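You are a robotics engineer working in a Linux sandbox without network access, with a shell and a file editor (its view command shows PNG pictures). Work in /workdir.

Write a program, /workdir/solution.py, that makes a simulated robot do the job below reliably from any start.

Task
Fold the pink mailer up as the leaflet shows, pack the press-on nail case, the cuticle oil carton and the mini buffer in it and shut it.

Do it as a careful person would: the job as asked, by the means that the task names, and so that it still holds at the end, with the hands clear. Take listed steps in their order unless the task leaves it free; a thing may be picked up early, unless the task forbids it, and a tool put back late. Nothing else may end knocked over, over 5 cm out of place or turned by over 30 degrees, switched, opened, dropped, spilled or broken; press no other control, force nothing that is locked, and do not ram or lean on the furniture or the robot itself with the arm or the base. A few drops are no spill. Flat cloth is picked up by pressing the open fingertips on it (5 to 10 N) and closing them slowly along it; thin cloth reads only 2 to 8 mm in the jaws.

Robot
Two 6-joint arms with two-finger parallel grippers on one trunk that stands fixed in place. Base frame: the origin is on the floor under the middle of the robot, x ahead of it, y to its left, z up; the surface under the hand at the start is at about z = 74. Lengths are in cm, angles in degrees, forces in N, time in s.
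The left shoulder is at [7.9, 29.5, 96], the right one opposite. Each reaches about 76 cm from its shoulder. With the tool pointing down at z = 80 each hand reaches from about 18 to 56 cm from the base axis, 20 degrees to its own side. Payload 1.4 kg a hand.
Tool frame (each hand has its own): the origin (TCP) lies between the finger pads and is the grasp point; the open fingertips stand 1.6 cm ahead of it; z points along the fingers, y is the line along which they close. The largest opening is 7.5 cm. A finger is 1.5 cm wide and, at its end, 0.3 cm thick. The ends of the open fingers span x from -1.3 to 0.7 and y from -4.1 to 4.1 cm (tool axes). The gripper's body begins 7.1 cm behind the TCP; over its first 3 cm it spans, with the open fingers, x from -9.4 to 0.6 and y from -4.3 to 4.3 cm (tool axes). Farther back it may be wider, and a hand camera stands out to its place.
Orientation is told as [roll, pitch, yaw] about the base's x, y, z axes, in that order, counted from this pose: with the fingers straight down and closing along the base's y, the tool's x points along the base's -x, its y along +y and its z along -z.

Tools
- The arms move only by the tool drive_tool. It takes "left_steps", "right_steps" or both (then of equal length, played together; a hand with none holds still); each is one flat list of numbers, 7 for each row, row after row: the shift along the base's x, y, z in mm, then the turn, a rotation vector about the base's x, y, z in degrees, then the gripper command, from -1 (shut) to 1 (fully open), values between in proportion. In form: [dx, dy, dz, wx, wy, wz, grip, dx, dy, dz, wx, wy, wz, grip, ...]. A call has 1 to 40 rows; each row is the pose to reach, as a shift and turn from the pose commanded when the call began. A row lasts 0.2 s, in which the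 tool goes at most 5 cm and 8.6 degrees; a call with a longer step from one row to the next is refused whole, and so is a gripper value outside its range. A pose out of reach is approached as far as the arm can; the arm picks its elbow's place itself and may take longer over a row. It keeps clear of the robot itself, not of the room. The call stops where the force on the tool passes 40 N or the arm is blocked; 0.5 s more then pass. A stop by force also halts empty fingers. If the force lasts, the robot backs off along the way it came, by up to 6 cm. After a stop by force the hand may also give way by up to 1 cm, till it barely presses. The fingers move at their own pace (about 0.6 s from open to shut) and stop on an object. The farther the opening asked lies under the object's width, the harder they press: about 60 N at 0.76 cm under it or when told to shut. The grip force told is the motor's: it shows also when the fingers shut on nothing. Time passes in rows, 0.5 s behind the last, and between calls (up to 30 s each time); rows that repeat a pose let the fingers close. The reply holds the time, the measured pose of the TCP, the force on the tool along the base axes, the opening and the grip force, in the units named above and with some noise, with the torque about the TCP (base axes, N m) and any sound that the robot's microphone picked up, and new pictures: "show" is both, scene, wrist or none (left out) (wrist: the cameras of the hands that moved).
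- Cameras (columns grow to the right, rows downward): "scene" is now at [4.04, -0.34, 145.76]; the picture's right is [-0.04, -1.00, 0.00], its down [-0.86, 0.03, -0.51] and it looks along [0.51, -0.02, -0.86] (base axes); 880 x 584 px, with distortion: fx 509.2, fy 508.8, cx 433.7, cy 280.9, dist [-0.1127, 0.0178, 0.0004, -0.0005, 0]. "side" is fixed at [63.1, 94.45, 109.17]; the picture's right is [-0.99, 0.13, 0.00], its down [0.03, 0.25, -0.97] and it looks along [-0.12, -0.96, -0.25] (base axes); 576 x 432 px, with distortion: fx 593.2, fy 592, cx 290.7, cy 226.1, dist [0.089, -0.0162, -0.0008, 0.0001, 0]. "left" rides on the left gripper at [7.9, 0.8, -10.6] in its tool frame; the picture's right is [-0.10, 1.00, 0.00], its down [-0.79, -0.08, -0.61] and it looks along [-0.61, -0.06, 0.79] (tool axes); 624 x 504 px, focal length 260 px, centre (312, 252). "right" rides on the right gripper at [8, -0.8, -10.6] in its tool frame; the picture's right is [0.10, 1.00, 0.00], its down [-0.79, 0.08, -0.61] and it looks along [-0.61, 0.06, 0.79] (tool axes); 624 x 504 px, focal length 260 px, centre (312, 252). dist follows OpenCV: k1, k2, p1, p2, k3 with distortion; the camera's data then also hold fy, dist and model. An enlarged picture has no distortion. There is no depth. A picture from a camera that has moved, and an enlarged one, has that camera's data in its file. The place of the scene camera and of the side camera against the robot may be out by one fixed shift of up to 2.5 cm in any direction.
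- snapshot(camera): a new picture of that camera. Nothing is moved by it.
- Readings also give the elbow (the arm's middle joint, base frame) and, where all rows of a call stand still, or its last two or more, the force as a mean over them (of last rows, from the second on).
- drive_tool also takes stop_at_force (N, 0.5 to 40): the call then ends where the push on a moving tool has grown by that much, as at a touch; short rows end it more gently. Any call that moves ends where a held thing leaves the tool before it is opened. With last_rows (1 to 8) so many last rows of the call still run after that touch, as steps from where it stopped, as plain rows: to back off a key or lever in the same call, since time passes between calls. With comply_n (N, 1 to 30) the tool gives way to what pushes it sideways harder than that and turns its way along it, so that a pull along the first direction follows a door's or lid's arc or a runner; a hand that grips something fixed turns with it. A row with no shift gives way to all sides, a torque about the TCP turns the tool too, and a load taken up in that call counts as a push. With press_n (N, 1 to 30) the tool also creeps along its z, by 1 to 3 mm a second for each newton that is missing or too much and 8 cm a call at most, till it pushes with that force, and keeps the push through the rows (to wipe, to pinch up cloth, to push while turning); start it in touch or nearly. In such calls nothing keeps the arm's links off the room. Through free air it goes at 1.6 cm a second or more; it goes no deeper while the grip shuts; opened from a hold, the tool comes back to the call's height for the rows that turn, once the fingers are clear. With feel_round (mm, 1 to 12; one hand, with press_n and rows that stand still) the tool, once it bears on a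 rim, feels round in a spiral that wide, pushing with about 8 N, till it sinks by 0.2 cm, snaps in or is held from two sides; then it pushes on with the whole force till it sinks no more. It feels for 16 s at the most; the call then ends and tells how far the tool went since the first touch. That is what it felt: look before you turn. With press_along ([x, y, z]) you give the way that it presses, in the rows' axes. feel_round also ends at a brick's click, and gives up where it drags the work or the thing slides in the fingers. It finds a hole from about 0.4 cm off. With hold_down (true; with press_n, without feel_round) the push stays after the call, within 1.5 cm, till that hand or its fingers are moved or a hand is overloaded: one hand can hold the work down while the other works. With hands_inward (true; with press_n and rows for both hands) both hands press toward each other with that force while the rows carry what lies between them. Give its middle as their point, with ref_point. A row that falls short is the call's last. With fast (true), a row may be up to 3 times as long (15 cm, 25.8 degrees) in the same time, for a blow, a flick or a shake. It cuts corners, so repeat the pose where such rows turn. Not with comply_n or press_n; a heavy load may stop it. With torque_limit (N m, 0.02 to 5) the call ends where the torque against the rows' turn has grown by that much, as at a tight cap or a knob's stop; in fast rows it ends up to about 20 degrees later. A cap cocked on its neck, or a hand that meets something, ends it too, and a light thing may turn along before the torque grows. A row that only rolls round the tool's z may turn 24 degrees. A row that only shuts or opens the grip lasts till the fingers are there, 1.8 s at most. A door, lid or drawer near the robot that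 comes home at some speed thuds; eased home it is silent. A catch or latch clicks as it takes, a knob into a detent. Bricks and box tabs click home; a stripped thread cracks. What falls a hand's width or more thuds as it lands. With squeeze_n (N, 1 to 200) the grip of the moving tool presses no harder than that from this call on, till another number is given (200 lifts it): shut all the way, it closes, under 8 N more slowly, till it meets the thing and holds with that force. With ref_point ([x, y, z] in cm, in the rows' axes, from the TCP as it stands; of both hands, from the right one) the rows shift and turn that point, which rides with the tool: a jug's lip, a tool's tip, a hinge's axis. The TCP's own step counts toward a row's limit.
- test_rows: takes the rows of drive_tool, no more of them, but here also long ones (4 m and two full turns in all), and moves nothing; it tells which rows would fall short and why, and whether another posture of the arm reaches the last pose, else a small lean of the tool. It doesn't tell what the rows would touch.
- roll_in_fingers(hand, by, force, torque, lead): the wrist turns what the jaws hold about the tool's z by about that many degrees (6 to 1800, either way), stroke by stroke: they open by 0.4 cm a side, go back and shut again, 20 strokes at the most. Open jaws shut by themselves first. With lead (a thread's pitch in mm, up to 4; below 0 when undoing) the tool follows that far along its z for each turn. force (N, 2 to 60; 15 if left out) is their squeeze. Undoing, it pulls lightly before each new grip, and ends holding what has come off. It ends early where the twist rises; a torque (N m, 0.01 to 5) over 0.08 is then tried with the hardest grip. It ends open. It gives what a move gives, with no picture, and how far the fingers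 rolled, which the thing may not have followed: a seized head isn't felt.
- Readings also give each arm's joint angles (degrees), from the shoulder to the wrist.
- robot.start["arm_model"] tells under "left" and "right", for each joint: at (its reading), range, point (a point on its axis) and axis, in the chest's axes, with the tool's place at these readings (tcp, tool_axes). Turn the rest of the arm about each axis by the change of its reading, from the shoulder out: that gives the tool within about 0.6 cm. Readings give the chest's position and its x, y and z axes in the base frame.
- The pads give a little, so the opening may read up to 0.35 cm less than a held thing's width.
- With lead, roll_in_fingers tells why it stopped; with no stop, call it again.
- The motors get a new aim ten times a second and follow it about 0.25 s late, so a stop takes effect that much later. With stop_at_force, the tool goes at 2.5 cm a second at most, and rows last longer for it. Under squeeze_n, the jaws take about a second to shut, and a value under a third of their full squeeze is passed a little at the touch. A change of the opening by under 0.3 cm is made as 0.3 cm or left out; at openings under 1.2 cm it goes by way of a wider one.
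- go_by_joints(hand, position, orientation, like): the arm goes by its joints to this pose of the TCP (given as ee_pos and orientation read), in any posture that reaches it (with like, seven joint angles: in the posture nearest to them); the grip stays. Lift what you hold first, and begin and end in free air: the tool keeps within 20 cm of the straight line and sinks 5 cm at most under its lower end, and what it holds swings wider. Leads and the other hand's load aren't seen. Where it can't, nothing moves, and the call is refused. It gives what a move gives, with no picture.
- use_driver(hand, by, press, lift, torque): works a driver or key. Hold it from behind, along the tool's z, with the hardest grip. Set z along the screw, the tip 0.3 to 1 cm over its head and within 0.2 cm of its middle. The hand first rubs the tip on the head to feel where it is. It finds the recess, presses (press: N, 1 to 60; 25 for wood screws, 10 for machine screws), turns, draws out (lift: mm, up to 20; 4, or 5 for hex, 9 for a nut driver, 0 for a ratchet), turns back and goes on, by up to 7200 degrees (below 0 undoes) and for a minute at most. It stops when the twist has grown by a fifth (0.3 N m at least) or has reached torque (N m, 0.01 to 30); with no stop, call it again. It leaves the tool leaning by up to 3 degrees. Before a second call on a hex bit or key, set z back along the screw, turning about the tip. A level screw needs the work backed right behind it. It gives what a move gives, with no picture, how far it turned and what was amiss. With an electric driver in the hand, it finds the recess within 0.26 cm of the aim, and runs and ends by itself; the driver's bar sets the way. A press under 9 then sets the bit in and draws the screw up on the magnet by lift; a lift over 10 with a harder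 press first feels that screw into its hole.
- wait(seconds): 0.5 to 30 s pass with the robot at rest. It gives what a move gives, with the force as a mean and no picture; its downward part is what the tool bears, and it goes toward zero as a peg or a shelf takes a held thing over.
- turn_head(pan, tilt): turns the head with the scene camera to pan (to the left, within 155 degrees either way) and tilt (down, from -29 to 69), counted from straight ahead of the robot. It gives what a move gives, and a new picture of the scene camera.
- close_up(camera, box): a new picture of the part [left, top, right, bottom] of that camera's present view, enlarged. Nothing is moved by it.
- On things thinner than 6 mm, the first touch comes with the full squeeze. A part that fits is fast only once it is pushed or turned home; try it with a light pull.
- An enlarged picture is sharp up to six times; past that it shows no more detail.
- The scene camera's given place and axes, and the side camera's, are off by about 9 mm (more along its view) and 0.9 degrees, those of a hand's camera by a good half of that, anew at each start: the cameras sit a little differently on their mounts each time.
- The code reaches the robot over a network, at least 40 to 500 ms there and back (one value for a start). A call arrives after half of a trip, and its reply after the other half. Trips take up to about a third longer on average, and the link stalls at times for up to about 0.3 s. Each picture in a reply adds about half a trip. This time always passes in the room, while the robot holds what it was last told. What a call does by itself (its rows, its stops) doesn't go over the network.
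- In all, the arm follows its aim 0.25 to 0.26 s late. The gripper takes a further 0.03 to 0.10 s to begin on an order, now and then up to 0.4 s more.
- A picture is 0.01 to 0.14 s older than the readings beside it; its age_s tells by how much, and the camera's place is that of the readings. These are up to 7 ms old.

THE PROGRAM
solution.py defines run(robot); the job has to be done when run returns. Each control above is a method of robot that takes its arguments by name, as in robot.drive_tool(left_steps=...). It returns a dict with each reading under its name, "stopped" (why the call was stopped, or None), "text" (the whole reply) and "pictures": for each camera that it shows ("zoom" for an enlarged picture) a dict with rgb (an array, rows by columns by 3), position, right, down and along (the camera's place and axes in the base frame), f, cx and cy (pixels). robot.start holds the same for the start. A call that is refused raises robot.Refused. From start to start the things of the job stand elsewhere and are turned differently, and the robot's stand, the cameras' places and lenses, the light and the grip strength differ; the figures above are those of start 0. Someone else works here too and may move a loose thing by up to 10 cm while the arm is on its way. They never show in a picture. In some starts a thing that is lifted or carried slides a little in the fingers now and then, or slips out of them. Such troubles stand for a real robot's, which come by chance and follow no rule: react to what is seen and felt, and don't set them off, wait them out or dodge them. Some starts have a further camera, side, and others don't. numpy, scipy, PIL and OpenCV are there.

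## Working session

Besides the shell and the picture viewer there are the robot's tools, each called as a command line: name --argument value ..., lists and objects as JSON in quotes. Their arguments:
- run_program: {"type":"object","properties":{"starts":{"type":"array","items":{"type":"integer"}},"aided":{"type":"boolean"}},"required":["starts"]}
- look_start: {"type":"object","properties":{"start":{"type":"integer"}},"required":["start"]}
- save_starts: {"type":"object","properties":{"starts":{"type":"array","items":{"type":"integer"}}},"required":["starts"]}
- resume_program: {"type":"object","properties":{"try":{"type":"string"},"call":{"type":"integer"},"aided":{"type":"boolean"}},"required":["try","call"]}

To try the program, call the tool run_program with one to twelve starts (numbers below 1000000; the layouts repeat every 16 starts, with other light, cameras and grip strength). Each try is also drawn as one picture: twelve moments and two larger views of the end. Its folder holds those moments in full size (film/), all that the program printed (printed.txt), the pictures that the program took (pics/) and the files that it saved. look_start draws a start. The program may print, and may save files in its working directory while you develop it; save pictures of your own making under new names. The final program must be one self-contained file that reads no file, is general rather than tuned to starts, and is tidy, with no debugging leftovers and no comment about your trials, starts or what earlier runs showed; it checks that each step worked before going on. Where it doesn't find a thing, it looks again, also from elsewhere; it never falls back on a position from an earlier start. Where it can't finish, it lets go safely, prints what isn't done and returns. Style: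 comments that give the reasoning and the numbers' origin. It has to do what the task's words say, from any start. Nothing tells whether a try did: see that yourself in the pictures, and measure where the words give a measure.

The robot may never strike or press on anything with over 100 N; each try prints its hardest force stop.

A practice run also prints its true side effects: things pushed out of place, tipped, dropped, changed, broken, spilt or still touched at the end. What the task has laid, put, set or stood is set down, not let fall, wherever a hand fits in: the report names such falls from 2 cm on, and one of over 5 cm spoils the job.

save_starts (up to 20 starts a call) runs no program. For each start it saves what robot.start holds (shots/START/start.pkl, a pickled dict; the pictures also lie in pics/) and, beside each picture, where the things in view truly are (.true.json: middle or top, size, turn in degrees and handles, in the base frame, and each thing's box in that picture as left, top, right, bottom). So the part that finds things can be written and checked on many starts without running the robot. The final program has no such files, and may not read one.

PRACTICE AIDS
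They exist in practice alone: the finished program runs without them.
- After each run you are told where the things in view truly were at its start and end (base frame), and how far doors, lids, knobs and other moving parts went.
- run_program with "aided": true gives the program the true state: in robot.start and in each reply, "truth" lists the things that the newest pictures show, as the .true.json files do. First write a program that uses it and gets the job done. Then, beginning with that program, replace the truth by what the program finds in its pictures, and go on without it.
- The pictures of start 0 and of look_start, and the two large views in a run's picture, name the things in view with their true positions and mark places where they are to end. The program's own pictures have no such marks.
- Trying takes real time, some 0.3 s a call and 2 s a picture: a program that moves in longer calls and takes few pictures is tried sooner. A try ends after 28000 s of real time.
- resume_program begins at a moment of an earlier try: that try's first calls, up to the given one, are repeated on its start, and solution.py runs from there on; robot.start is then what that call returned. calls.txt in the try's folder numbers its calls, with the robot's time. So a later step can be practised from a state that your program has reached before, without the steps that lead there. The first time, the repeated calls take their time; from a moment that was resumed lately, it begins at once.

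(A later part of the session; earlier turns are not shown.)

run_program --starts '[32,33,34,35,36,37,38,39,42,44,45,47]' --aided true

```text
start 32: the program ran to its end; ended at 1897 s after 835 calls; force stops 0; side effects: none; picture: runs/130_start32/film.png
truly, at the start (base frame, cm): pink mailer middle [41.5, -4.1, 74.1], turned -126.0 degrees; press-on nail case middle [64.2, 26.6, 75.2], turned 96.0 degrees; pink mailer inside top [41.8, -4.4, 74.3], turned -126.0 degrees; cuticle oil carton middle [71.4, 27.3, 75.2], turned 96.0 degrees; mini buffer middle [77.0, 27.9, 75.2], turned 96.0 degrees; pink mailer right front ear middle [27.2, -8.8, 74.1], turned to -0.0 degrees (shut 90.0, open 0.0); pink mailer right outer wall middle [33.9, -14.7, 74.1], turned to -0.0 degrees (shut 90.0, open 0.0); pink mailer front wall middle [34.1, 1.1, 74.1], turned to 0.0 degrees (shut 90.0, open 0.0); pink mailer right wall top middle [31.9, -17.5, 74.1], turned to 0.0 degrees (shut 90.0, open 0.0); pink mailer right inner wall middle [29.9, -20.3, 74.1], turned to 0.0 degrees (shut 90.0, open 0.0); pink mailer right back ear middle [41.7, -19.2, 74.1], turned to 0.0 degrees (shut 90.0, open 0.0); pink mailer back wall middle [48.8, -9.4, 74.1], turned to -0.0 degrees (shut 90.0, open 0.0); pink mailer left front ear middle [41.3, 10.9, 74.1], turned to -0.0 degrees (shut 90.0, open 0.0); pink mailer left outer wall middle [49.1, 6.4, 74.1], turned to -0.0 degrees (shut 90.0, open 0.0); pink mailer right lid wing middle [49.7, -23.6, 74.1], turned to 0.0 degrees (shut 90.0, open 0.0); pink mailer left back ear middle [55.8, 0.5, 74.1], turned to 0.0 degrees (shut 90.0, open 0.0)
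truly, at the end (base frame, cm): pink mailer middle [39.0, 0.4, 74.1], turned -159.0 degrees; press-on nail case middle [43.0, -0.7, 75.1], turned -151.0 degrees; pink mailer inside top [39.2, 0.0, 74.3], turned -159.0 degrees; cuticle oil carton middle [38.8, 3.3, 75.1], turned 21.0 degrees; mini buffer middle [33.1, -2.1, 75.5], turned 108.0 degrees; mailer leaflet middle [62.5, -40.2, 87.3], turned -133.0 degrees
truly, parts that move: pink mailer right front ear turns from 90 (shut) to 0 (open) degrees: -0 at the start, -53.4 to 172 on the way, 89.5 at the end; pink mailer right outer wall turns from 90 (shut) to 0 (open) degrees: -0 at the start, -0 to 90.5 on the way, 89.6 at the end; pink mailer front wall turns from 90 (shut) to 0 (open) degrees: 0 at the start, 0 to 153.4 on the way, 89.2 at the end; pink mailer right wall top turns from 90 (shut) to 0 (open) degrees: 0 at the start, 0 to 98.4 on the way, 80.1 at the end; pink mailer right inner wall turns from 90 (shut) to 0 (open) degrees: 0 at the start, 0 to 107.7 on the way, 99.1 at the end; pink mailer right back ear turns from 90 (shut) to 0 (open) degrees: 0 at the start, -14 to 172 on the way, 89.5 at the end; pink mailer back wall turns from 90 (shut) to 0 (open) degrees: -0 at the start, -0 to 141.8 on the way, 91.2 at the end; pink mailer left front ear turns from 90 (shut) to 0 (open) degrees: -0 at the start, -47.8 to 172 on the way, 89.5 at the end
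The mailer is folded, packed and shut.

start 33: the program ran to its end; ended at 2110 s after 789 calls; force stops 0; side effects: none; picture: runs/130_start33/film.png
truly, at the start (base frame, cm): pink mailer middle [33.2, -19.2, 74.1], turned -158.0 degrees; press-on nail case middle [62.8, 12.4, 75.2], turned -75.0 degrees; pink mailer inside top [33.4, -19.6, 74.3], turned -158.0 degrees; cuticle oil carton middle [55.8, 10.6, 75.2], turned -75.0 degrees; mini buffer middle [50.4, 9.2, 75.2], turned -75.0 degrees; pink mailer front wall middle [29.9, -10.9, 74.1], turned to 0.0 degrees (shut 90.0, open 0.0); pink mailer right front ear middle [18.7, -15.4, 74.1], turned to -0.0 degrees (shut 90.0, open 0.0); pink mailer right outer wall middle [21.1, -24.0, 74.1], turned to -0.0 degrees (shut 90.0, open 0.0); pink mailer left front ear middle [41.2, -6.5, 74.1], turned to -0.0 degrees (shut 90.0, open 0.0); pink mailer back wall middle [36.6, -27.7, 74.1], turned to -0.0 degrees (shut 90.0, open 0.0); pink mailer left outer wall middle [45.3, -14.5, 74.1], turned to -0.0 degrees (shut 90.0, open 0.0); pink mailer right wall top middle [17.9, -25.3, 74.1], turned to 0.0 degrees (shut 90.0, open 0.0); pink mailer left wall top middle [48.6, -13.2, 74.1], turned to 0.0 degrees (shut 90.0, open 0.0); pink mailer right back ear middle [25.3, -32.0, 74.1], turned to 0.0 degrees (shut 90.0, open 0.0); pink mailer right inner wall middle [14.7, -26.6, 74.1], turned to 0.0 degrees (shut 90.0, open 0.0); pink mailer left back ear middle [47.8, -23.1, 74.1], turned to 0.0 degrees (shut 90.0, open 0.0)
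truly, at the end (base frame, cm): pink mailer middle [39.6, -14.9, 74.2], turned -70.0 degrees; press-on nail case middle [62.9, 12.5, 75.2], turned -75.0 degrees; pink mailer inside top [40.0, -14.7, 74.3], turned -70.0 degrees; cuticle oil carton middle [55.9, 10.6, 75.2], turned -75.0 degrees; mini buffer middle [50.5, 9.2, 75.2], turned -75.0 degrees; mailer leaflet middle [60.5, -50.1, 87.3], turned -128.0 degrees; pink mailer right front ear middle [39.5, -24.7, 77.3], turned to 95.2 degrees (shut 90.0, open 0.0); pink mailer right inner wall middle [46.4, -33.6, 74.2], turned to -0.0 degrees (shut 90.0, open 0.0); pink mailer right wall top middle [45.3, -30.4, 74.2], turned to 0.0 degrees (shut 90.0, open 0.0); pink mailer right outer wall middle [44.1, -27.1, 74.2], turned to 0.0 degrees (shut 90.0, open 0.0); pink mailer right back ear middle [48.4, -21.7, 78.2], turned to 90.8 degrees (shut 90.0, open 0.0)
truly, parts that move: pink mailer front wall turns from 90 (shut) to 0 (open) degrees: 0 at the start, 0 to 159 on the way, 86.8 at the end; pink mailer right front ear turns from 90 (shut) to 0 (open) degrees: -0 at the start, -68.3 to 172 on the way, 95.2 at the end; pink mailer right outer wall turns from 90 (shut) to 0 (open) degrees: -0 at the start, -0.1 to 7.6 on the way, 0 at the end; pink mailer left front ear turns from 90 (shut) to 0 (open) degrees: -0 at the start, -68.3 to 172 on the way, 71.7 at the end; pink mailer back wall turns from 90 (shut) to 0 (open) degrees: -0 at the start, -0 to 135.5 on the way, 49.4 at the end; pink mailer left outer wall turns from 90 (shut) to 0 (open) degrees: -0 at the start, -0 to 90.5 on the way, 16 at the end; pink mailer right wall top turns from 90 (shut) to 0 (open) degrees: 0 at the start, 0 to 0 on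 the way, 0 at the end; pink mailer left wall top turns from 90 (shut) to 0 (open) degrees: 0 at the start, 0 to 73.4 on the way, 40.8 at the end
Not done: turn the ears in, roll the side walls in, pack the press-on nail case, pack the cuticle oil carton, pack the mini buffer, put the tray back, set the wings square, shut the lid, bend the tuck flap.

start 34: the program ran to its end; ended at 1434 s after 700 calls; force stops 1, the hardest at 40 N; side effects: none; picture: runs/130_start34/film.png
truly, at the start (base frame, cm): pink mailer middle [44.9, -24.7, 74.1], turned -71.0 degrees; press-on nail case middle [50.2, 27.5, 75.2], turned -43.0 degrees; pink mailer inside top [45.3, -24.5, 74.3], turned -71.0 degrees; cuticle oil carton middle [45.2, 22.3, 75.2], turned -43.0 degrees; mini buffer middle [41.4, 18.2, 75.2], turned -43.0 degrees; cream order tray middle [46.1, 23.2, 74.6], turned -43.0 degrees; pink mailer left front ear middle [32.5, -16.2, 74.1], turned to -0.0 degrees (shut 90.0, open 0.0); pink mailer left wall top middle [39.5, -9.1, 74.1], turned to 0.0 degrees (shut 90.0, open 0.0); pink mailer left outer wall middle [40.6, -12.4, 74.1], turned to -0.0 degrees (shut 90.0, open 0.0); pink mailer left inner wall middle [38.4, -5.9, 74.1], turned to 0.0 degrees (shut 90.0, open 0.0); pink mailer front wall middle [36.4, -27.7, 74.1], turned to 0.0 degrees (shut 90.0, open 0.0); pink mailer left back ear middle [49.3, -10.3, 74.1], turned to 0.0 degrees (shut 90.0, open 0.0); pink mailer back wall middle [53.5, -21.7, 74.1], turned to -0.0 degrees (shut 90.0, open 0.0); pink mailer left lid wing middle [58.3, -8.3, 74.1], turned to 0.0 degrees (shut 90.0, open 0.0); pink mailer right front ear middle [40.5, -39.1, 74.1], turned to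 -0.0 degrees (shut 90.0, open 0.0); pink mailer right outer wall middle [49.2, -36.9, 74.1], turned to -0.0 degrees (shut 90.0, open 0.0)
truly, at the end (base frame, cm): pink mailer middle [38.7, -6.0, 74.1], turned -151.0 degrees; press-on nail case middle [42.1, -6.4, 75.1], turned -152.0 degrees; pink mailer inside top [38.9, -6.4, 74.3], turned -151.0 degrees; cuticle oil carton middle [38.6, -2.3, 75.1], turned -152.0 degrees; mini buffer middle [34.8, -9.4, 75.1], turned -59.0 degrees; cream order tray middle [46.2, 23.1, 74.6], turned -43.0 degrees
truly, parts that move: pink mailer left front ear turns from 90 (shut) to 0 (open) degrees: -0 at the start, -45.9 to 172 on the way, 89.5 at the end; pink mailer left wall top turns from 90 (shut) to 0 (open) degrees: 0 at the start, -0.1 to 95.5 on the way, 89 at the end; pink mailer left outer wall turns from 90 (shut) to 0 (open) degrees: -0 at the start, -1.4 to 91.5 on the way, 89.6 at the end; pink mailer left inner wall turns from 90 (shut) to 0 (open) degrees: 0 at the start, 0 to 105.6 on the way, 90.3 at the end; pink mailer front wall turns from 90 (shut) to 0 (open) degrees: 0 at the start, 0 to 153.2 on the way, 89.2 at the end; pink mailer left back ear turns from 90 (shut) to 0 (open) degrees: 0 at the start, -14.2 to 172 on the way, 90 at the end; pink mailer back wall turns from 90 (shut) to 0 (open) degrees: -0 at the start, -0 to 142 on the way, 91.1 at the end; pink mailer left lid wing turns from 90 (shut) to 0 (open) degrees: 0 at the start, 0 to 172 on the way, 91.3 at the end
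The mailer is folded, packed and shut.

start 35: the program ran to its end; ended at 1510 s after 731 calls; force stops 1, the hardest at 47 N; side effects: none; picture: runs/130_start35/film.png
truly, at the start (base frame, cm): pink mailer middle [39.0, -27.4, 74.1], turned -127.0 degrees; press-on nail case middle [49.9, 13.0, 75.2], turned -179.0 degrees; pink mailer inside top [39.3, -27.7, 74.3], turned -127.0 degrees; cuticle oil carton middle [49.8, 20.2, 75.2], turned -179.0 degrees; mini buffer middle [49.8, 25.8, 75.2], turned -179.0 degrees; pink mailer front wall middle [31.8, -22.0, 74.1], turned to 0.0 degrees (shut 90.0, open 0.0); pink mailer left front ear middle [39.2, -12.4, 74.1], turned to -0.0 degrees (shut 90.0, open 0.0); pink mailer right front ear middle [24.5, -31.7, 74.1], turned to -0.0 degrees (shut 90.0, open 0.0); pink mailer left outer wall middle [46.8, -17.1, 74.1], turned to -0.0 degrees (shut 90.0, open 0.0); pink mailer left wall top middle [49.0, -14.3, 74.1], turned to 0.0 degrees (shut 90.0, open 0.0); pink mailer right outer wall middle [31.1, -37.8, 74.1], turned to -0.0 degrees (shut 90.0, open 0.0); pink mailer back wall middle [46.2, -32.9, 74.1], turned to -0.0 degrees (shut 90.0, open 0.0); pink mailer left inner wall middle [51.0, -11.6, 74.1], turned to 0.0 degrees (shut 90.0, open 0.0); pink mailer right wall top middle [29.0, -40.5, 74.1], turned to 0.0 degrees (shut 90.0, open 0.0); pink mailer left back ear middle [53.4, -23.2, 74.1], turned to 0.0 degrees (shut 90.0, open 0.0); pink mailer right back ear middle [38.7, -42.5, 74.1], turned to 0.0 degrees (shut 90.0, open 0.0)
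truly, at the end (base frame, cm): pink mailer middle [39.5, -6.6, 74.1], turned -160.0 degrees; press-on nail case middle [43.3, -8.0, 75.1], turned 24.0 degrees; pink mailer inside top [39.7, -7.0, 74.3], turned -160.0 degrees; cuticle oil carton middle [40.1, -3.2, 75.1], turned 19.0 degrees; mini buffer middle [34.4, -8.9, 75.1], turned 109.0 degrees
truly, parts that move: pink mailer front wall turns from 90 (shut) to 0 (open) degrees: 0 at the start, 0 to 156.1 on the way, 89.2 at the end; pink mailer left front ear turns from 90 (shut) to 0 (open) degrees: -0 at the start, -57.2 to 164 on the way, 89.5 at the end; pink mailer right front ear turns from 90 (shut) to 0 (open) degrees: -0 at the start, -61.5 to 172 on the way, 89.5 at the end; pink mailer left outer wall turns from 90 (shut) to 0 (open) degrees: -0 at the start, -0 to 91.6 on the way, 89.6 at the end; pink mailer left wall top turns from 90 (shut) to 0 (open) degrees: 0 at the start, 0 to 92.6 on the way, 81.4 at the end; pink mailer right outer wall turns from 90 (shut) to 0 (open) degrees: -0 at the start, -0 to 90.4 on the way, 89.6 at the end; pink mailer back wall turns from 90 (shut) to 0 (open) degrees: -0 at the start, -0 to 140.2 on the way, 91.2 at the end; pink mailer left inner wall turns from 90 (shut) to 0 (open) degrees: 0 at the start, 0 to 110.6 on the way, 97.9 at the end
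The mailer is folded, packed and shut.

start 36: the program ran to its end; ended at 1784 s after 703 calls; force stops 0; side effects: none; picture: runs/130_start36/film.png
truly, at the start (base frame, cm): pink mailer middle [38.7, -20.9, 74.1], turned -82.0 degrees; press-on nail case middle [40.8, 8.5, 75.2], turned 139.0 degrees; pink mailer inside top [39.1, -20.9, 74.3], turned -82.0 degrees; cuticle oil carton middle [45.6, 14.0, 75.2], turned 139.0 degrees; mini buffer middle [49.2, 18.2, 75.2], turned 139.0 degrees; pink mailer front wall middle [29.7, -22.2, 74.1], turned to 0.0 degrees (shut 90.0, open 0.0); pink mailer left front ear middle [28.2, -10.1, 74.1], turned to -0.0 degrees (shut 90.0, open 0.0); cream order tray middle [44.8, 13.1, 74.6], turned 139.0 degrees; pink mailer right front ear middle [31.5, -34.2, 74.1], turned to -0.0 degrees (shut 90.0, open 0.0); pink mailer left outer wall middle [36.9, -8.1, 74.1], turned to -0.0 degrees (shut 90.0, open 0.0); pink mailer back wall middle [47.6, -19.7, 74.1], turned to -0.0 degrees (shut 90.0, open 0.0); pink mailer right outer wall middle [40.4, -33.8, 74.1], turned to -0.0 degrees (shut 90.0, open 0.0); pink mailer left inner wall middle [36.0, -1.2, 74.1], turned to 0.0 degrees (shut 90.0, open 0.0); pink mailer left wall top middle [36.4, -4.6, 74.1], turned to 0.0 degrees (shut 90.0, open 0.0); pink mailer right wall top middle [40.9, -37.3, 74.1], turned to 0.0 degrees (shut 90.0, open 0.0); pink mailer left back ear middle [45.8, -7.7, 74.1], turned to 0.0 degrees (shut 90.0, open 0.0)
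truly, at the end (base frame, cm): pink mailer middle [45.4, -13.5, 74.1], turned -103.0 degrees; press-on nail case middle [40.8, 8.7, 75.2], turned 139.0 degrees; pink mailer inside top [45.7, -13.6, 74.3], turned -103.0 degrees; cuticle oil carton middle [45.6, 14.2, 75.2], turned 139.0 degrees; mini buffer middle [49.2, 18.4, 75.2], turned 139.0 degrees; pink mailer right inner wall middle [40.8, -32.8, 74.2], turned to -0.0 degrees (shut 90.0, open 0.0); pink mailer right lid wing middle [57.1, -25.1, 82.4], turned to 90.8 degrees (shut 90.0, open 0.0); pink mailer right back ear middle [47.7, -23.7, 77.9], turned to 90.2 degrees (shut 90.0, open 0.0); pink mailer right wall top middle [41.6, -29.5, 74.2], turned to -0.0 degrees (shut 90.0, open 0.0); pink mailer right front ear middle [39.7, -21.7, 77.4], turned to 94.4 degrees (shut 90.0, open 0.0); pink mailer right outer wall middle [42.4, -26.1, 74.2], turned to 0.1 degrees (shut 90.0, open 0.0)
truly, parts that move: pink mailer front wall turns from 90 (shut) to 0 (open) degrees: 0 at the start, 0 to 152.7 on the way, 84.5 at the end; pink mailer left front ear turns from 90 (shut) to 0 (open) degrees: -0 at the start, -46.4 to 167.6 on the way, 90.7 at the end; pink mailer right front ear turns from 90 (shut) to 0 (open) degrees: -0 at the start, -50.7 to 169.4 on the way, 94.4 at the end; pink mailer left outer wall turns from 90 (shut) to 0 (open) degrees: -0 at the start, -1.8 to 91.4 on the way, 40.1 at the end; pink mailer back wall turns from 90 (shut) to 0 (open) degrees: -0 at the start, -0 to 142.5 on the way, 67.5 at the end; pink mailer right outer wall turns from 90 (shut) to 0 (open) degrees: -0 at the start, -0 to 6.3 on the way, 0.1 at the end; pink mailer left inner wall turns from 90 (shut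) to 0 (open) degrees: 0 at the start, 0 to 111.7 on the way, 49.3 at the end; pink mailer left wall top turns from 90 (shut) to 0 (open) degrees: 0 at the start, -0.2 to 98.1 on the way, 57.9 at the end
Not done: roll the side walls in, pack the press-on nail case, pack the cuticle oil carton, pack the mini buffer, put the tray back, set the wings square, shut the lid, bend the tuck flap.

start 37: the program ran to its end; ended at 1148 s after 551 calls; force stops 0; side effects: none; picture: runs/130_start37/film.png
truly, at the start (base frame, cm): pink mailer middle [30.6, -13.9, 74.1], turned -106.0 degrees; press-on nail case middle [59.9, 16.3, 75.2], turned -45.0 degrees; pink mailer inside top [30.9, -14.0, 74.3], turned -106.0 degrees; cuticle oil carton middle [54.8, 11.3, 75.2], turned -45.0 degrees; mini buffer middle [50.8, 7.3, 75.2], turned -45.0 degrees; pink mailer left inner wall middle [36.1, 5.2, 74.1], turned to 0.0 degrees (shut 90.0, open 0.0); pink mailer left wall top middle [35.1, 2.0, 74.1], turned to 0.0 degrees (shut 90.0, open 0.0); pink mailer left outer wall middle [34.2, -1.4, 74.1], turned to -0.0 degrees (shut 90.0, open 0.0); pink mailer left front ear middle [25.3, 0.2, 74.1], turned to -0.0 degrees (shut 90.0, open 0.0); pink mailer front wall middle [21.9, -11.4, 74.1], turned to 0.0 degrees (shut 90.0, open 0.0); cream order tray middle [55.7, 12.1, 74.6], turned -45.0 degrees; pink mailer right outer wall middle [27.0, -26.4, 74.1], turned to -0.0 degrees (shut 90.0, open 0.0); pink mailer back wall middle [39.3, -16.4, 74.1], turned to -0.0 degrees (shut 90.0, open 0.0); pink mailer right front ear middle [18.6, -23.1, 74.1], turned to -0.0 degrees (shut 90.0, open 0.0); pink mailer left back ear middle [42.5, -4.7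, 74.1], turned to 0.0 degrees (shut 90.0, open 0.0); pink mailer right back ear middle [35.8, -28.0, 74.1], turned to 0.0 degrees (shut 90.0, open 0.0)
truly, at the end (base frame, cm): pink mailer middle [40.4, -12.3, 74.2], turned -80.0 degrees; press-on nail case middle [59.9, 16.3, 75.2], turned -45.0 degrees; pink mailer inside top [40.8, -12.2, 74.3], turned -80.0 degrees; cuticle oil carton middle [54.8, 11.3, 75.2], turned -45.0 degrees; mini buffer middle [50.8, 7.3, 75.2], turned -45.0 degrees; mailer leaflet middle [48.0, -52.2, 87.3], turned -142.0 degrees; pink mailer right inner wall middle [43.9, -31.9, 74.2], turned to -0.1 degrees (shut 90.0, open 0.0); pink mailer right front ear middle [38.6, -22.5, 77.4], turned to 85.1 degrees (shut 90.0, open 0.0); pink mailer right wall top middle [43.3, -28.5, 74.2], turned to -0.1 degrees (shut 90.0, open 0.0); pink mailer right back ear middle [47.1, -21.0, 78.1], turned to 83.7 degrees (shut 90.0, open 0.0); pink mailer right outer wall middle [42.7, -25.1, 74.2], turned to 0.1 degrees (shut 90.0, open 0.0); pink mailer right lid wing middle [56.6, -18.4, 81.8], turned to 85.9 degrees (shut 90.0, open 0.0)
truly, parts that move: pink mailer left inner wall turns from 90 (shut) to 0 (open) degrees: 0 at the start, -2.6 to 112.3 on the way, 65.4 at the end; pink mailer left wall top turns from 90 (shut) to 0 (open) degrees: 0 at the start, -2.7 to 80.2 on the way, 44.4 at the end; pink mailer left outer wall turns from 90 (shut) to 0 (open) degrees: -0 at the start, -3 to 91.6 on the way, 17.7 at the end; pink mailer left front ear turns from 90 (shut) to 0 (open) degrees: -0 at the start, -50.7 to 172 on the way, 70.1 at the end; pink mailer front wall turns from 90 (shut) to 0 (open) degrees: 0 at the start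, 0 to 152.8 on the way, 84.7 at the end; pink mailer right outer wall turns from 90 (shut) to 0 (open) degrees: -0 at the start, -0 to 7.6 on the way, 0.1 at the end; pink mailer back wall turns from 90 (shut) to 0 (open) degrees: -0 at the start, -0 to 139.5 on the way, 60.8 at the end; pink mailer right front ear turns from 90 (shut) to 0 (open) degrees: -0 at the start, -43.6 to 172 on the way, 85.1 at the end
Not done: roll the side walls in, pack the press-on nail case, pack the cuticle oil carton, pack the mini buffer, put the tray back, set the wings square, shut the lid, bend the tuck flap.

start 38: the program ran to its end; ended at 1411 s after 649 calls; force stops 0; side effects: none; picture: runs/130_start38/film.png
truly, at the start (base frame, cm): pink mailer middle [34.1, -26.3, 74.1], turned -118.0 degrees; press-on nail case middle [66.4, -1.8, 75.2], turned 155.0 degrees; pink mailer inside top [34.5, -26.5, 74.3], turned -118.0 degrees; cuticle oil carton middle [69.5, 4.7, 75.2], turned 155.0 degrees; mini buffer middle [71.9, 9.8, 75.2], turned 155.0 degrees; pink mailer front wall middle [26.2, -22.0, 74.1], turned to 0.0 degrees (shut 90.0, open 0.0); pink mailer back wall middle [42.1, -30.5, 74.1], turned to -0.0 degrees (shut 90.0, open 0.0); pink mailer left front ear middle [32.0, -11.4, 74.1], turned to -0.0 degrees (shut 90.0, open 0.0); pink mailer left outer wall middle [40.3, -14.8, 74.1], turned to -0.0 degrees (shut 90.0, open 0.0); pink mailer right front ear middle [20.6, -32.8, 74.1], turned to -0.0 degrees (shut 90.0, open 0.0); pink mailer right outer wall middle [28.0, -37.7, 74.1], turned to -0.0 degrees (shut 90.0, open 0.0); pink mailer left wall top middle [41.9, -11.7, 74.1], turned to 0.0 degrees (shut 90.0, open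 0.0); pink mailer left back ear middle [47.7, -19.8, 74.1], turned to 0.0 degrees (shut 90.0, open 0.0); pink mailer right wall top middle [26.4, -40.8, 74.1], turned to 0.0 degrees (shut 90.0, open 0.0); pink mailer right back ear middle [36.3, -41.2, 74.1], turned to 0.0 degrees (shut 90.0, open 0.0); pink mailer left inner wall middle [43.5, -8.7, 74.1], turned to 0.0 degrees (shut 90.0, open 0.0)
truly, at the end (base frame, cm): pink mailer middle [36.5, -2.3, 74.1], turned -150.0 degrees; press-on nail case middle [40.8, -3.1, 75.1], turned 31.0 degrees; pink mailer inside top [36.7, -2.6, 74.3], turned -150.0 degrees; cuticle oil carton middle [35.2, 0.0, 75.1], turned 28.0 degrees; mini buffer middle [32.6, -6.0, 76.0], turned 112.0 degrees; mailer leaflet middle [63.6, -56.8, 87.3], turned -138.0 degrees
truly, parts that move: pink mailer front wall turns from 90 (shut) to 0 (open) degrees: 0 at the start, 0 to 151.6 on the way, 89.3 at the end; pink mailer back wall turns from 90 (shut) to 0 (open) degrees: -0 at the start, -0 to 140.9 on the way, 91.1 at the end; pink mailer left front ear turns from 90 (shut) to 0 (open) degrees: -0 at the start, -40.8 to 172 on the way, 89.5 at the end; pink mailer left outer wall turns from 90 (shut) to 0 (open) degrees: -0 at the start, -0.3 to 91 on the way, 89.6 at the end; pink mailer right front ear turns from 90 (shut) to 0 (open) degrees: -0 at the start, -46.4 to 172 on the way, 89.5 at the end; pink mailer right outer wall turns from 90 (shut) to 0 (open) degrees: -0 at the start, -0 to 90.4 on the way, 89.6 at the end; pink mailer left wall top turns from 90 (shut) to 0 (open) degrees: 0 at the start, 0 to 98 on the way, 88 at the end; pink mailer left back ear turns from 90 (shut) to 0 (open) degrees: 0 at the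 start, -12.2 to 172 on the way, 89.5 at the end
The mailer is folded, packed and shut.

start 39: the program ran to its end; ended at 1349 s after 621 calls; force stops 0; side effects: none; picture: runs/130_start39/film.png
truly, at the start (base frame, cm): pink mailer middle [44.8, -22.0, 74.1], turned -64.0 degrees; press-on nail case middle [50.6, 17.5, 75.2], turned -28.0 degrees; pink mailer inside top [45.1, -21.9, 74.3], turned -64.0 degrees; cuticle oil carton middle [47.2, 11.1, 75.2], turned -28.0 degrees; mini buffer middle [44.6, 6.2, 75.2], turned -28.0 degrees; pink mailer left front ear middle [31.5, -15.0, 74.1], turned to -0.0 degrees (shut 90.0, open 0.0); pink mailer left outer wall middle [39.1, -10.3, 74.1], turned to -0.0 degrees (shut 90.0, open 0.0); pink mailer left wall top middle [37.6, -7.2, 74.1], turned to 0.0 degrees (shut 90.0, open 0.0); pink mailer left inner wall middle [36.2, -4.1, 74.1], turned to 0.0 degrees (shut 90.0, open 0.0); pink mailer front wall middle [36.6, -25.9, 74.1], turned to 0.0 degrees (shut 90.0, open 0.0); pink mailer left back ear middle [47.6, -7.3, 74.1], turned to 0.0 degrees (shut 90.0, open 0.0); pink mailer back wall middle [52.9, -18.1, 74.1], turned to -0.0 degrees (shut 90.0, open 0.0); pink mailer right front ear middle [41.9, -36.8, 74.1], turned to -0.0 degrees (shut 90.0, open 0.0); pink mailer right outer wall middle [50.4, -33.8, 74.1], turned to -0.0 degrees (shut 90.0, open 0.0); pink mailer left lid wing middle [56.2, -4.3, 74.1], turned to 0.0 degrees (shut 90.0, open 0.0); pink mailer lid middle [60.9, -14.3, 74.1], turned to -0.0 degrees (shut 90.0, open 0.0)
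truly, at the end (base frame, cm): pink mailer middle [39.3, -12.1, 74.1], turned -159.0 degrees; press-on nail case middle [42.9, -12.8, 75.1], turned -158.0 degrees; pink mailer inside top [39.4, -12.5, 74.3], turned -159.0 degrees; cuticle oil carton middle [39.8, -8.7, 75.1], turned -158.0 degrees; mini buffer middle [34.4, -14.9, 75.1], turned -68.0 degrees; pink mailer right wall top middle [30.3, -15.4, 80.5], turned to 81.2 degrees (shut 90.0, open 0.0); pink mailer right back ear middle [31.5, -18.4, 77.1], turned to 89.5 degrees (shut 90.0, open 0.0); pink mailer back wall middle [41.3, -17.6, 77.3], turned to 91.2 degrees (shut 90.0, open 0.0)
truly, parts that move: pink mailer left front ear turns from 90 (shut) to 0 (open) degrees: -0 at the start, -55.3 to 172 on the way, 89.5 at the end; pink mailer left outer wall turns from 90 (shut) to 0 (open) degrees: -0 at the start, -2.6 to 90.5 on the way, 89.6 at the end; pink mailer left wall top turns from 90 (shut) to 0 (open) degrees: 0 at the start, -1.9 to 99.2 on the way, 85.1 at the end; pink mailer left inner wall turns from 90 (shut) to 0 (open) degrees: 0 at the start, -1.7 to 109.3 on the way, 94.2 at the end; pink mailer front wall turns from 90 (shut) to 0 (open) degrees: 0 at the start, 0 to 155.3 on the way, 89.2 at the end; pink mailer left back ear turns from 90 (shut) to 0 (open) degrees: 0 at the start, -1 to 172 on the way, 89.5 at the end; pink mailer back wall turns from 90 (shut) to 0 (open) degrees: -0 at the start, -0 to 138.8 on the way, 91.2 at the end; pink mailer right front ear turns from 90 (shut) to 0 (open) degrees: -0 at the start, -58.8 to 171.7 on the way, 89.5 at the end
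The mailer is folded, packed and shut.

start 42: the program ran to its end; ended at 1885 s after 811 calls; force stops 0; side effects: none; picture: runs/130_start42/film.png
truly, at the start (base frame, cm): pink mailer middle [25.9, -19.2, 74.1], turned -151.0 degrees; press-on nail case middle [57.7, 4.3, 75.2], turned -153.0 degrees; pink mailer inside top [26.1, -19.5, 74.3], turned -151.0 degrees; cuticle oil carton middle [54.5, 10.7, 75.2], turned -153.0 degrees; mini buffer middle [52.0, 15.7, 75.2], turned -153.0 degrees; pink mailer left back ear middle [40.8, -21.0, 74.1], turned to 0.0 degrees (shut 90.0, open 0.0); pink mailer back wall middle [30.3, -27.1, 74.1], turned to -0.0 degrees (shut 90.0, open 0.0); pink mailer left outer wall middle [37.2, -12.8, 74.1], turned to -0.0 degrees (shut 90.0, open 0.0); pink mailer left wall top middle [40.3, -11.1, 74.1], turned to 0.0 degrees (shut 90.0, open 0.0); pink mailer left lid wing middle [44.3, -29.5, 74.1], turned to 0.0 degrees (shut 90.0, open 0.0); pink mailer lid middle [34.7, -34.8, 74.1], turned to -0.0 degrees (shut 90.0, open 0.0); pink mailer left inner wall middle [43.2, -9.4, 74.1], turned to 0.0 degrees (shut 90.0, open 0.0); pink mailer left front ear middle [32.1, -5.5, 74.1], turned to -0.0 degrees (shut 90.0, open 0.0); pink mailer front wall middle [21.5, -11.3, 74.1], turned to 0.0 degrees (shut 90.0, open 0.0); pink mailer right back ear middle [19.7, -32.9, 74.1], turned to 0.0 degrees (shut 90.0, open 0.0); pink mailer right outer wall middle [14.5, -25.5, 74.1], turned to -0.0 degrees (shut 90.0, open 0.0)
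truly, at the end (base frame, cm): pink mailer middle [38.9, -6.5, 74.1], turned -160.0 degrees; press-on nail case middle [41.9, -7.6, 75.1], turned 17.0 degrees; pink mailer inside top [39.1, -6.9, 74.3], turned -160.0 degrees; cuticle oil carton middle [39.3, -2.9, 75.1], turned 20.0 degrees; mini buffer middle [34.2, -9.9, 75.1], turned 105.0 degrees; mailer leaflet middle [49.9, -54.9, 87.3], turned -139.0 degrees
truly, parts that move: pink mailer left back ear turns from 90 (shut) to 0 (open) degrees: 0 at the start, -0.9 to 172 on the way, 89.5 at the end; pink mailer back wall turns from 90 (shut) to 0 (open) degrees: -0 at the start, -0 to 137.8 on the way, 91.2 at the end; pink mailer left outer wall turns from 90 (shut) to 0 (open) degrees: -0 at the start, -0 to 92 on the way, 89.6 at the end; pink mailer left wall top turns from 90 (shut) to 0 (open) degrees: 0 at the start, 0 to 98.2 on the way, 89.5 at the end; pink mailer left lid wing turns from 90 (shut) to 0 (open) degrees: 0 at the start, 0 to 172 on the way, 91.9 at the end; pink mailer lid turns from 90 (shut) to 0 (open) degrees: -0 at the start, -106.3 to 91.1 on the way, 91.1 at the end; pink mailer left inner wall turns from 90 (shut) to 0 (open) degrees: 0 at the start, 0 to 107.4 on the way, 89.9 at the end; pink mailer left front ear turns from 90 (shut) to 0 (open) degrees: -0 at the start, -62.2 to 172 on the way, 89.5 at the end
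The mailer is folded, packed and shut.

start 44: the program ran to its end; ended at 1911 s after 752 calls; force stops 0; side effects: none; picture: runs/130_start44/film.png
truly, at the start (base frame, cm): pink mailer middle [37.9, -7.5, 74.1], turned -111.0 degrees; press-on nail case middle [72.3, 16.5, 75.2], turned -54.0 degrees; pink mailer inside top [38.2, -7.6, 74.3], turned -111.0 degrees; cuticle oil carton middle [66.5, 12.3, 75.2], turned -54.0 degrees; mini buffer middle [61.9, 9.1, 75.2], turned -54.0 degrees; pink mailer left front ear middle [33.9, 7.1, 74.1], turned to -0.0 degrees (shut 90.0, open 0.0); pink mailer left inner wall middle [45.1, 11.1, 74.1], turned to 0.0 degrees (shut 90.0, open 0.0); pink mailer left wall top middle [43.8, 7.9, 74.1], turned to 0.0 degrees (shut 90.0, open 0.0); pink mailer right front ear middle [25.2, -15.5, 74.1], turned to -0.0 degrees (shut 90.0, open 0.0); pink mailer right outer wall middle [33.2, -19.6, 74.1], turned to -0.0 degrees (shut 90.0, open 0.0); pink mailer left outer wall middle [42.6, 4.6, 74.1], turned to -0.0 degrees (shut 90.0, open 0.0); pink mailer right wall top middle [31.9, -22.8, 74.1], turned to 0.0 degrees (shut 90.0, open 0.0); pink mailer front wall middle [29.5, -4.2, 74.1], turned to 0.0 degrees (shut 90.0, open 0.0); pink mailer right inner wall middle [30.7, -26.0, 74.1], turned to 0.0 degrees (shut 90.0, open 0.0); pink mailer right back ear middle [41.8, -22.0, 74.1], turned to 0.0 degrees (shut 90.0, open 0.0); pink mailer back wall middle [46.3, -10.8, 74.1], turned to -0.0 degrees (shut 90.0, open 0.0)
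truly, at the end (base frame, cm): pink mailer middle [39.1, -2.8, 74.1], turned -160.0 degrees; press-on nail case middle [43.6, -4.0, 75.1], turned -157.0 degrees; pink mailer inside top [39.3, -3.2, 74.3], turned -160.0 degrees; cuticle oil carton middle [39.7, 0.3, 75.1], turned -160.0 degrees; mini buffer middle [34.2, -5.2, 75.1], turned -72.0 degrees; mailer leaflet middle [60.0, -47.0, 87.3], turned -130.0 degrees
truly, parts that move: pink mailer left front ear turns from 90 (shut) to 0 (open) degrees: -0 at the start, -44.3 to 172 on the way, 89.5 at the end; pink mailer left inner wall turns from 90 (shut) to 0 (open) degrees: 0 at the start, 0 to 104.7 on the way, 89.4 at the end; pink mailer left wall top turns from 90 (shut) to 0 (open) degrees: 0 at the start, 0 to 99.4 on the way, 89.9 at the end; pink mailer right front ear turns from 90 (shut) to 0 (open) degrees: -0 at the start, -50.4 to 172 on the way, 89.5 at the end; pink mailer right outer wall turns from 90 (shut) to 0 (open) degrees: -0 at the start, -0.1 to 90.5 on the way, 89.6 at the end; pink mailer left outer wall turns from 90 (shut) to 0 (open) degrees: -0 at the start, -0 to 90.8 on the way, 89.6 at the end; pink mailer right wall top turns from 90 (shut) to 0 (open) degrees: 0 at the start, 0 to 99.3 on the way, 80.4 at the end; pink mailer front wall turns from 90 (shut) to 0 (open) degrees: 0 at the start, 0 to 152.5 on the way, 89.2 at the end
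The mailer is folded, packed and shut.

start 45: the program ran to its end; ended at 1883 s after 797 calls; force stops 0; side effects: none; picture: runs/130_start45/film.png
truly, at the start (base frame, cm): pink mailer middle [34.6, -12.1, 74.1], turned -148.0 degrees; press-on nail case middle [62.6, 8.4, 75.2], turned -180.0 degrees; pink mailer inside top [34.9, -12.4, 74.3], turned -148.0 degrees; cuticle oil carton middle [62.6, 15.6, 75.2], turned -180.0 degrees; mini buffer middle [62.6, 21.2, 75.2], turned -180.0 degrees; pink mailer right front ear middle [19.6, -11.0, 74.1], turned to -0.0 degrees (shut 90.0, open 0.0); pink mailer front wall middle [29.8, -4.5, 74.1], turned to 0.0 degrees (shut 90.0, open 0.0); pink mailer right outer wall middle [23.6, -19.0, 74.1], turned to -0.0 degrees (shut 90.0, open 0.0); pink mailer right wall top middle [20.7, -20.9, 74.1], turned to 0.0 degrees (shut 90.0, open 0.0); pink mailer right inner wall middle [17.8, -22.7, 74.1], turned to 0.0 degrees (shut 90.0, open 0.0); pink mailer right back ear middle [29.2, -26.1, 74.1], turned to 0.0 degrees (shut 90.0, open 0.0); pink mailer back wall middle [39.5, -19.8, 74.1], turned to -0.0 degrees (shut 90.0, open 0.0); pink mailer left front ear middle [40.1, 1.9, 74.1], turned to -0.0 degrees (shut 90.0, open 0.0); pink mailer left outer wall middle [45.6, -5.2, 74.1], turned to -0.0 degrees (shut 90.0, open 0.0); pink mailer left wall top middle [48.6, -3.3, 74.1], turned to 0.0 degrees (shut 90.0, open 0.0); pink mailer left back ear middle [49.7, -13.2, 74.1], turned to 0.0 degrees (shut 90.0, open 0.0)
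truly, at the end (base frame, cm): pink mailer middle [39.7, -5.1, 74.1], turned -148.0 degrees; press-on nail case middle [42.8, -5.5, 75.1], turned 31.0 degrees; pink mailer inside top [39.9, -5.4, 74.3], turned -148.0 degrees; cuticle oil carton middle [39.4, -1.5, 75.1], turned 33.0 degrees; mini buffer middle [35.2, -7.9, 75.1], turned 121.0 degrees; mailer leaflet middle [63.6, -49.7, 87.3], turned -120.0 degrees
truly, parts that move: pink mailer right front ear turns from 90 (shut) to 0 (open) degrees: -0 at the start, -69.4 to 171 on the way, 89.5 at the end; pink mailer front wall turns from 90 (shut) to 0 (open) degrees: 0 at the start, 0 to 158.6 on the way, 89.3 at the end; pink mailer right outer wall turns from 90 (shut) to 0 (open) degrees: -0 at the start, -0 to 90.4 on the way, 89.6 at the end; pink mailer right wall top turns from 90 (shut) to 0 (open) degrees: 0 at the start, 0 to 98.9 on the way, 80.7 at the end; pink mailer right inner wall turns from 90 (shut) to 0 (open) degrees: 0 at the start, 0 to 106.4 on the way, 98.6 at the end; pink mailer right back ear turns from 90 (shut) to 0 (open) degrees: 0 at the start, -13.6 to 166.6 on the way, 89.5 at the end; pink mailer back wall turns from 90 (shut) to 0 (open) degrees: -0 at the start, -0 to 141.6 on the way, 91.1 at the end; pink mailer left front ear turns from 90 (shut) to 0 (open) degrees: -0 at the start, -69.4 to 172 on the way, 89.5 at the end
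The mailer is folded, packed and shut.

start 47: the program ran to its end; ended at 2188 s after 875 calls; force stops 0; side effects: none; picture: runs/130_start47/film.png
truly, at the start (base frame, cm): pink mailer middle [35.7, -16.5, 74.1], turned -160.0 degrees; press-on nail case middle [58.7, 7.8, 75.2], turned -130.0 degrees; pink mailer inside top [35.8, -16.9, 74.3], turned -160.0 degrees; cuticle oil carton middle [53.2, 12.4, 75.2], turned -130.0 degrees; mini buffer middle [48.9, 16.0, 75.2], turned -130.0 degrees; pink mailer front wall middle [32.6, -8.0, 74.1], turned to 0.0 degrees (shut 90.0, open 0.0); pink mailer right front ear middle [21.2, -12.3, 74.1], turned to -0.0 degrees (shut 90.0, open 0.0); pink mailer right outer wall middle [23.5, -21.0, 74.1], turned to -0.0 degrees (shut 90.0, open 0.0); pink mailer right wall top middle [20.2, -22.2, 74.1], turned to 0.0 degrees (shut 90.0, open 0.0); pink mailer back wall middle [38.8, -25.0, 74.1], turned to -0.0 degrees (shut 90.0, open 0.0); pink mailer left front ear middle [44.0, -3.9, 74.1], turned to -0.0 degrees (shut 90.0, open 0.0); pink mailer right back ear middle [27.4, -29.0, 74.1], turned to 0.0 degrees (shut 90.0, open 0.0); pink mailer left outer wall middle [47.9, -12.0, 74.1], turned to -0.0 degrees (shut 90.0, open 0.0); pink mailer right inner wall middle [17.0, -23.4, 74.1], turned to 0.0 degrees (shut 90.0, open 0.0); pink mailer left wall top middle [51.2, -10.8, 74.1], turned to 0.0 degrees (shut 90.0, open 0.0); pink mailer left back ear middle [50.1, -20.7, 74.1], turned to 0.0 degrees (shut 90.0, open 0.0)
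truly, at the end (base frame, cm): pink mailer middle [37.1, -5.9, 74.1], turned -133.0 degrees; press-on nail case middle [41.1, -5.6, 75.1], turned 46.0 degrees; pink mailer inside top [37.4, -6.2, 74.3], turned -133.0 degrees; cuticle oil carton middle [35.7, -2.7, 75.1], turned 46.0 degrees; mini buffer middle [33.3, -10.1, 75.1], turned 138.0 degrees; mailer leaflet middle [49.5, -56.9, 87.3], turned -140.0 degrees; pink mailer right wall top middle [30.6, -12.8, 80.5], turned to 80.7 degrees (shut 90.0, open 0.0)
truly, parts that move: pink mailer front wall turns from 90 (shut) to 0 (open) degrees: 0 at the start, 0 to 152 on the way, 89.3 at the end; pink mailer right front ear turns from 90 (shut) to 0 (open) degrees: -0 at the start, -48.5 to 172 on the way, 89.5 at the end; pink mailer right outer wall turns from 90 (shut) to 0 (open) degrees: -0 at the start, -0 to 90.4 on the way, 89.6 at the end; pink mailer right wall top turns from 90 (shut) to 0 (open) degrees: 0 at the start, 0 to 99.2 on the way, 80.7 at the end; pink mailer back wall turns from 90 (shut) to 0 (open) degrees: -0 at the start, -0 to 132.6 on the way, 91.1 at the end; pink mailer left front ear turns from 90 (shut) to 0 (open) degrees: -0 at the start, -46.2 to 172 on the way, 89.5 at the end; pink mailer right back ear turns from 90 (shut) to 0 (open) degrees: 0 at the start, 0 to 164.5 on the way, 89.5 at the end; pink mailer left outer wall turns from 90 (shut) to 0 (open) degrees: -0 at the start, -0 to 90.5 on the way, 89.6 at the end
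The mailer is folded, packed and shut.
```

```bash
cd /workdir/src; for s in 32 34 35 38 39 42 44 45 47; do echo "== $s"; grep -h "Trying\|While" /workdir/runs/130_start$s/log.txt | cut -c1-160; done; ls /workdir/runs/130_start32/film | tail -3; cat ov
```

```text
== 32
Trying to raise the front wall: the left hand does not see the mailer where it was.
Trying to shut the lid: the jaws did not get over the fold.
== 34
Trying to bend the wings: the right hand stopped: stopped in row 17 (right hand): the force on the tool passed its limit at 40 N (the readings are from after th
== 35
Trying to bend the wings: the hands have no room.
Trying to roll the side walls in: the right hand stopped: stopped in row 2 (right hand): the force on the tool passed its limit at 47 N (the readings are from a
== 38
== 39
== 42
Trying to raise the front wall: the right hand fell short: the arm would meet the robot's body.
== 44
== 45
Trying to shut the lid: the jaws did not get over the fold.
== 47
Trying to raise the front wall: the hands have no room.
Trying to pack the mini buffer: the left hand stopped: stopped in row 1 (left hand): the held thing left the tool; the commanded pose is now the measured one.
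Trying to shut the lid: the left hand fell short: the arm would meet the other arm.
09_1595s.png
10_1750s.png
11_1897s.png
#!/usr/bin/env python3
import sys,re,glob
for run in sys.argv[1:]:
  for d in sorted(glob.glob(f'/workdir/runs/{run}*'),key=lambda d:int(d.split('start')[1])):
    o=[]
    for l in open(d+'/log.txt'):
        m=re.match(r'== (\d+) (.*) \(',l)
        if m:
            w=m[2].split(); k={'find':'find','bend':w[2] if len(w)>2 else '','raise':w[2] if len(w)>2 else '','turn':'ear','roll':'side','pack':w[-1],'put':'tray','set':'sq','shut':'lid'}.get(w[0],w[0]); o.append(f'{k}@{m[1]}')
        elif l.startswith(('Trying','While','CRASH')): o.append('!['+l.split(': ',1)[-1].strip().replace('the ','')[:60]+']')
    print(d.split('/')[-1][4:]+':',' '.join(o))
```

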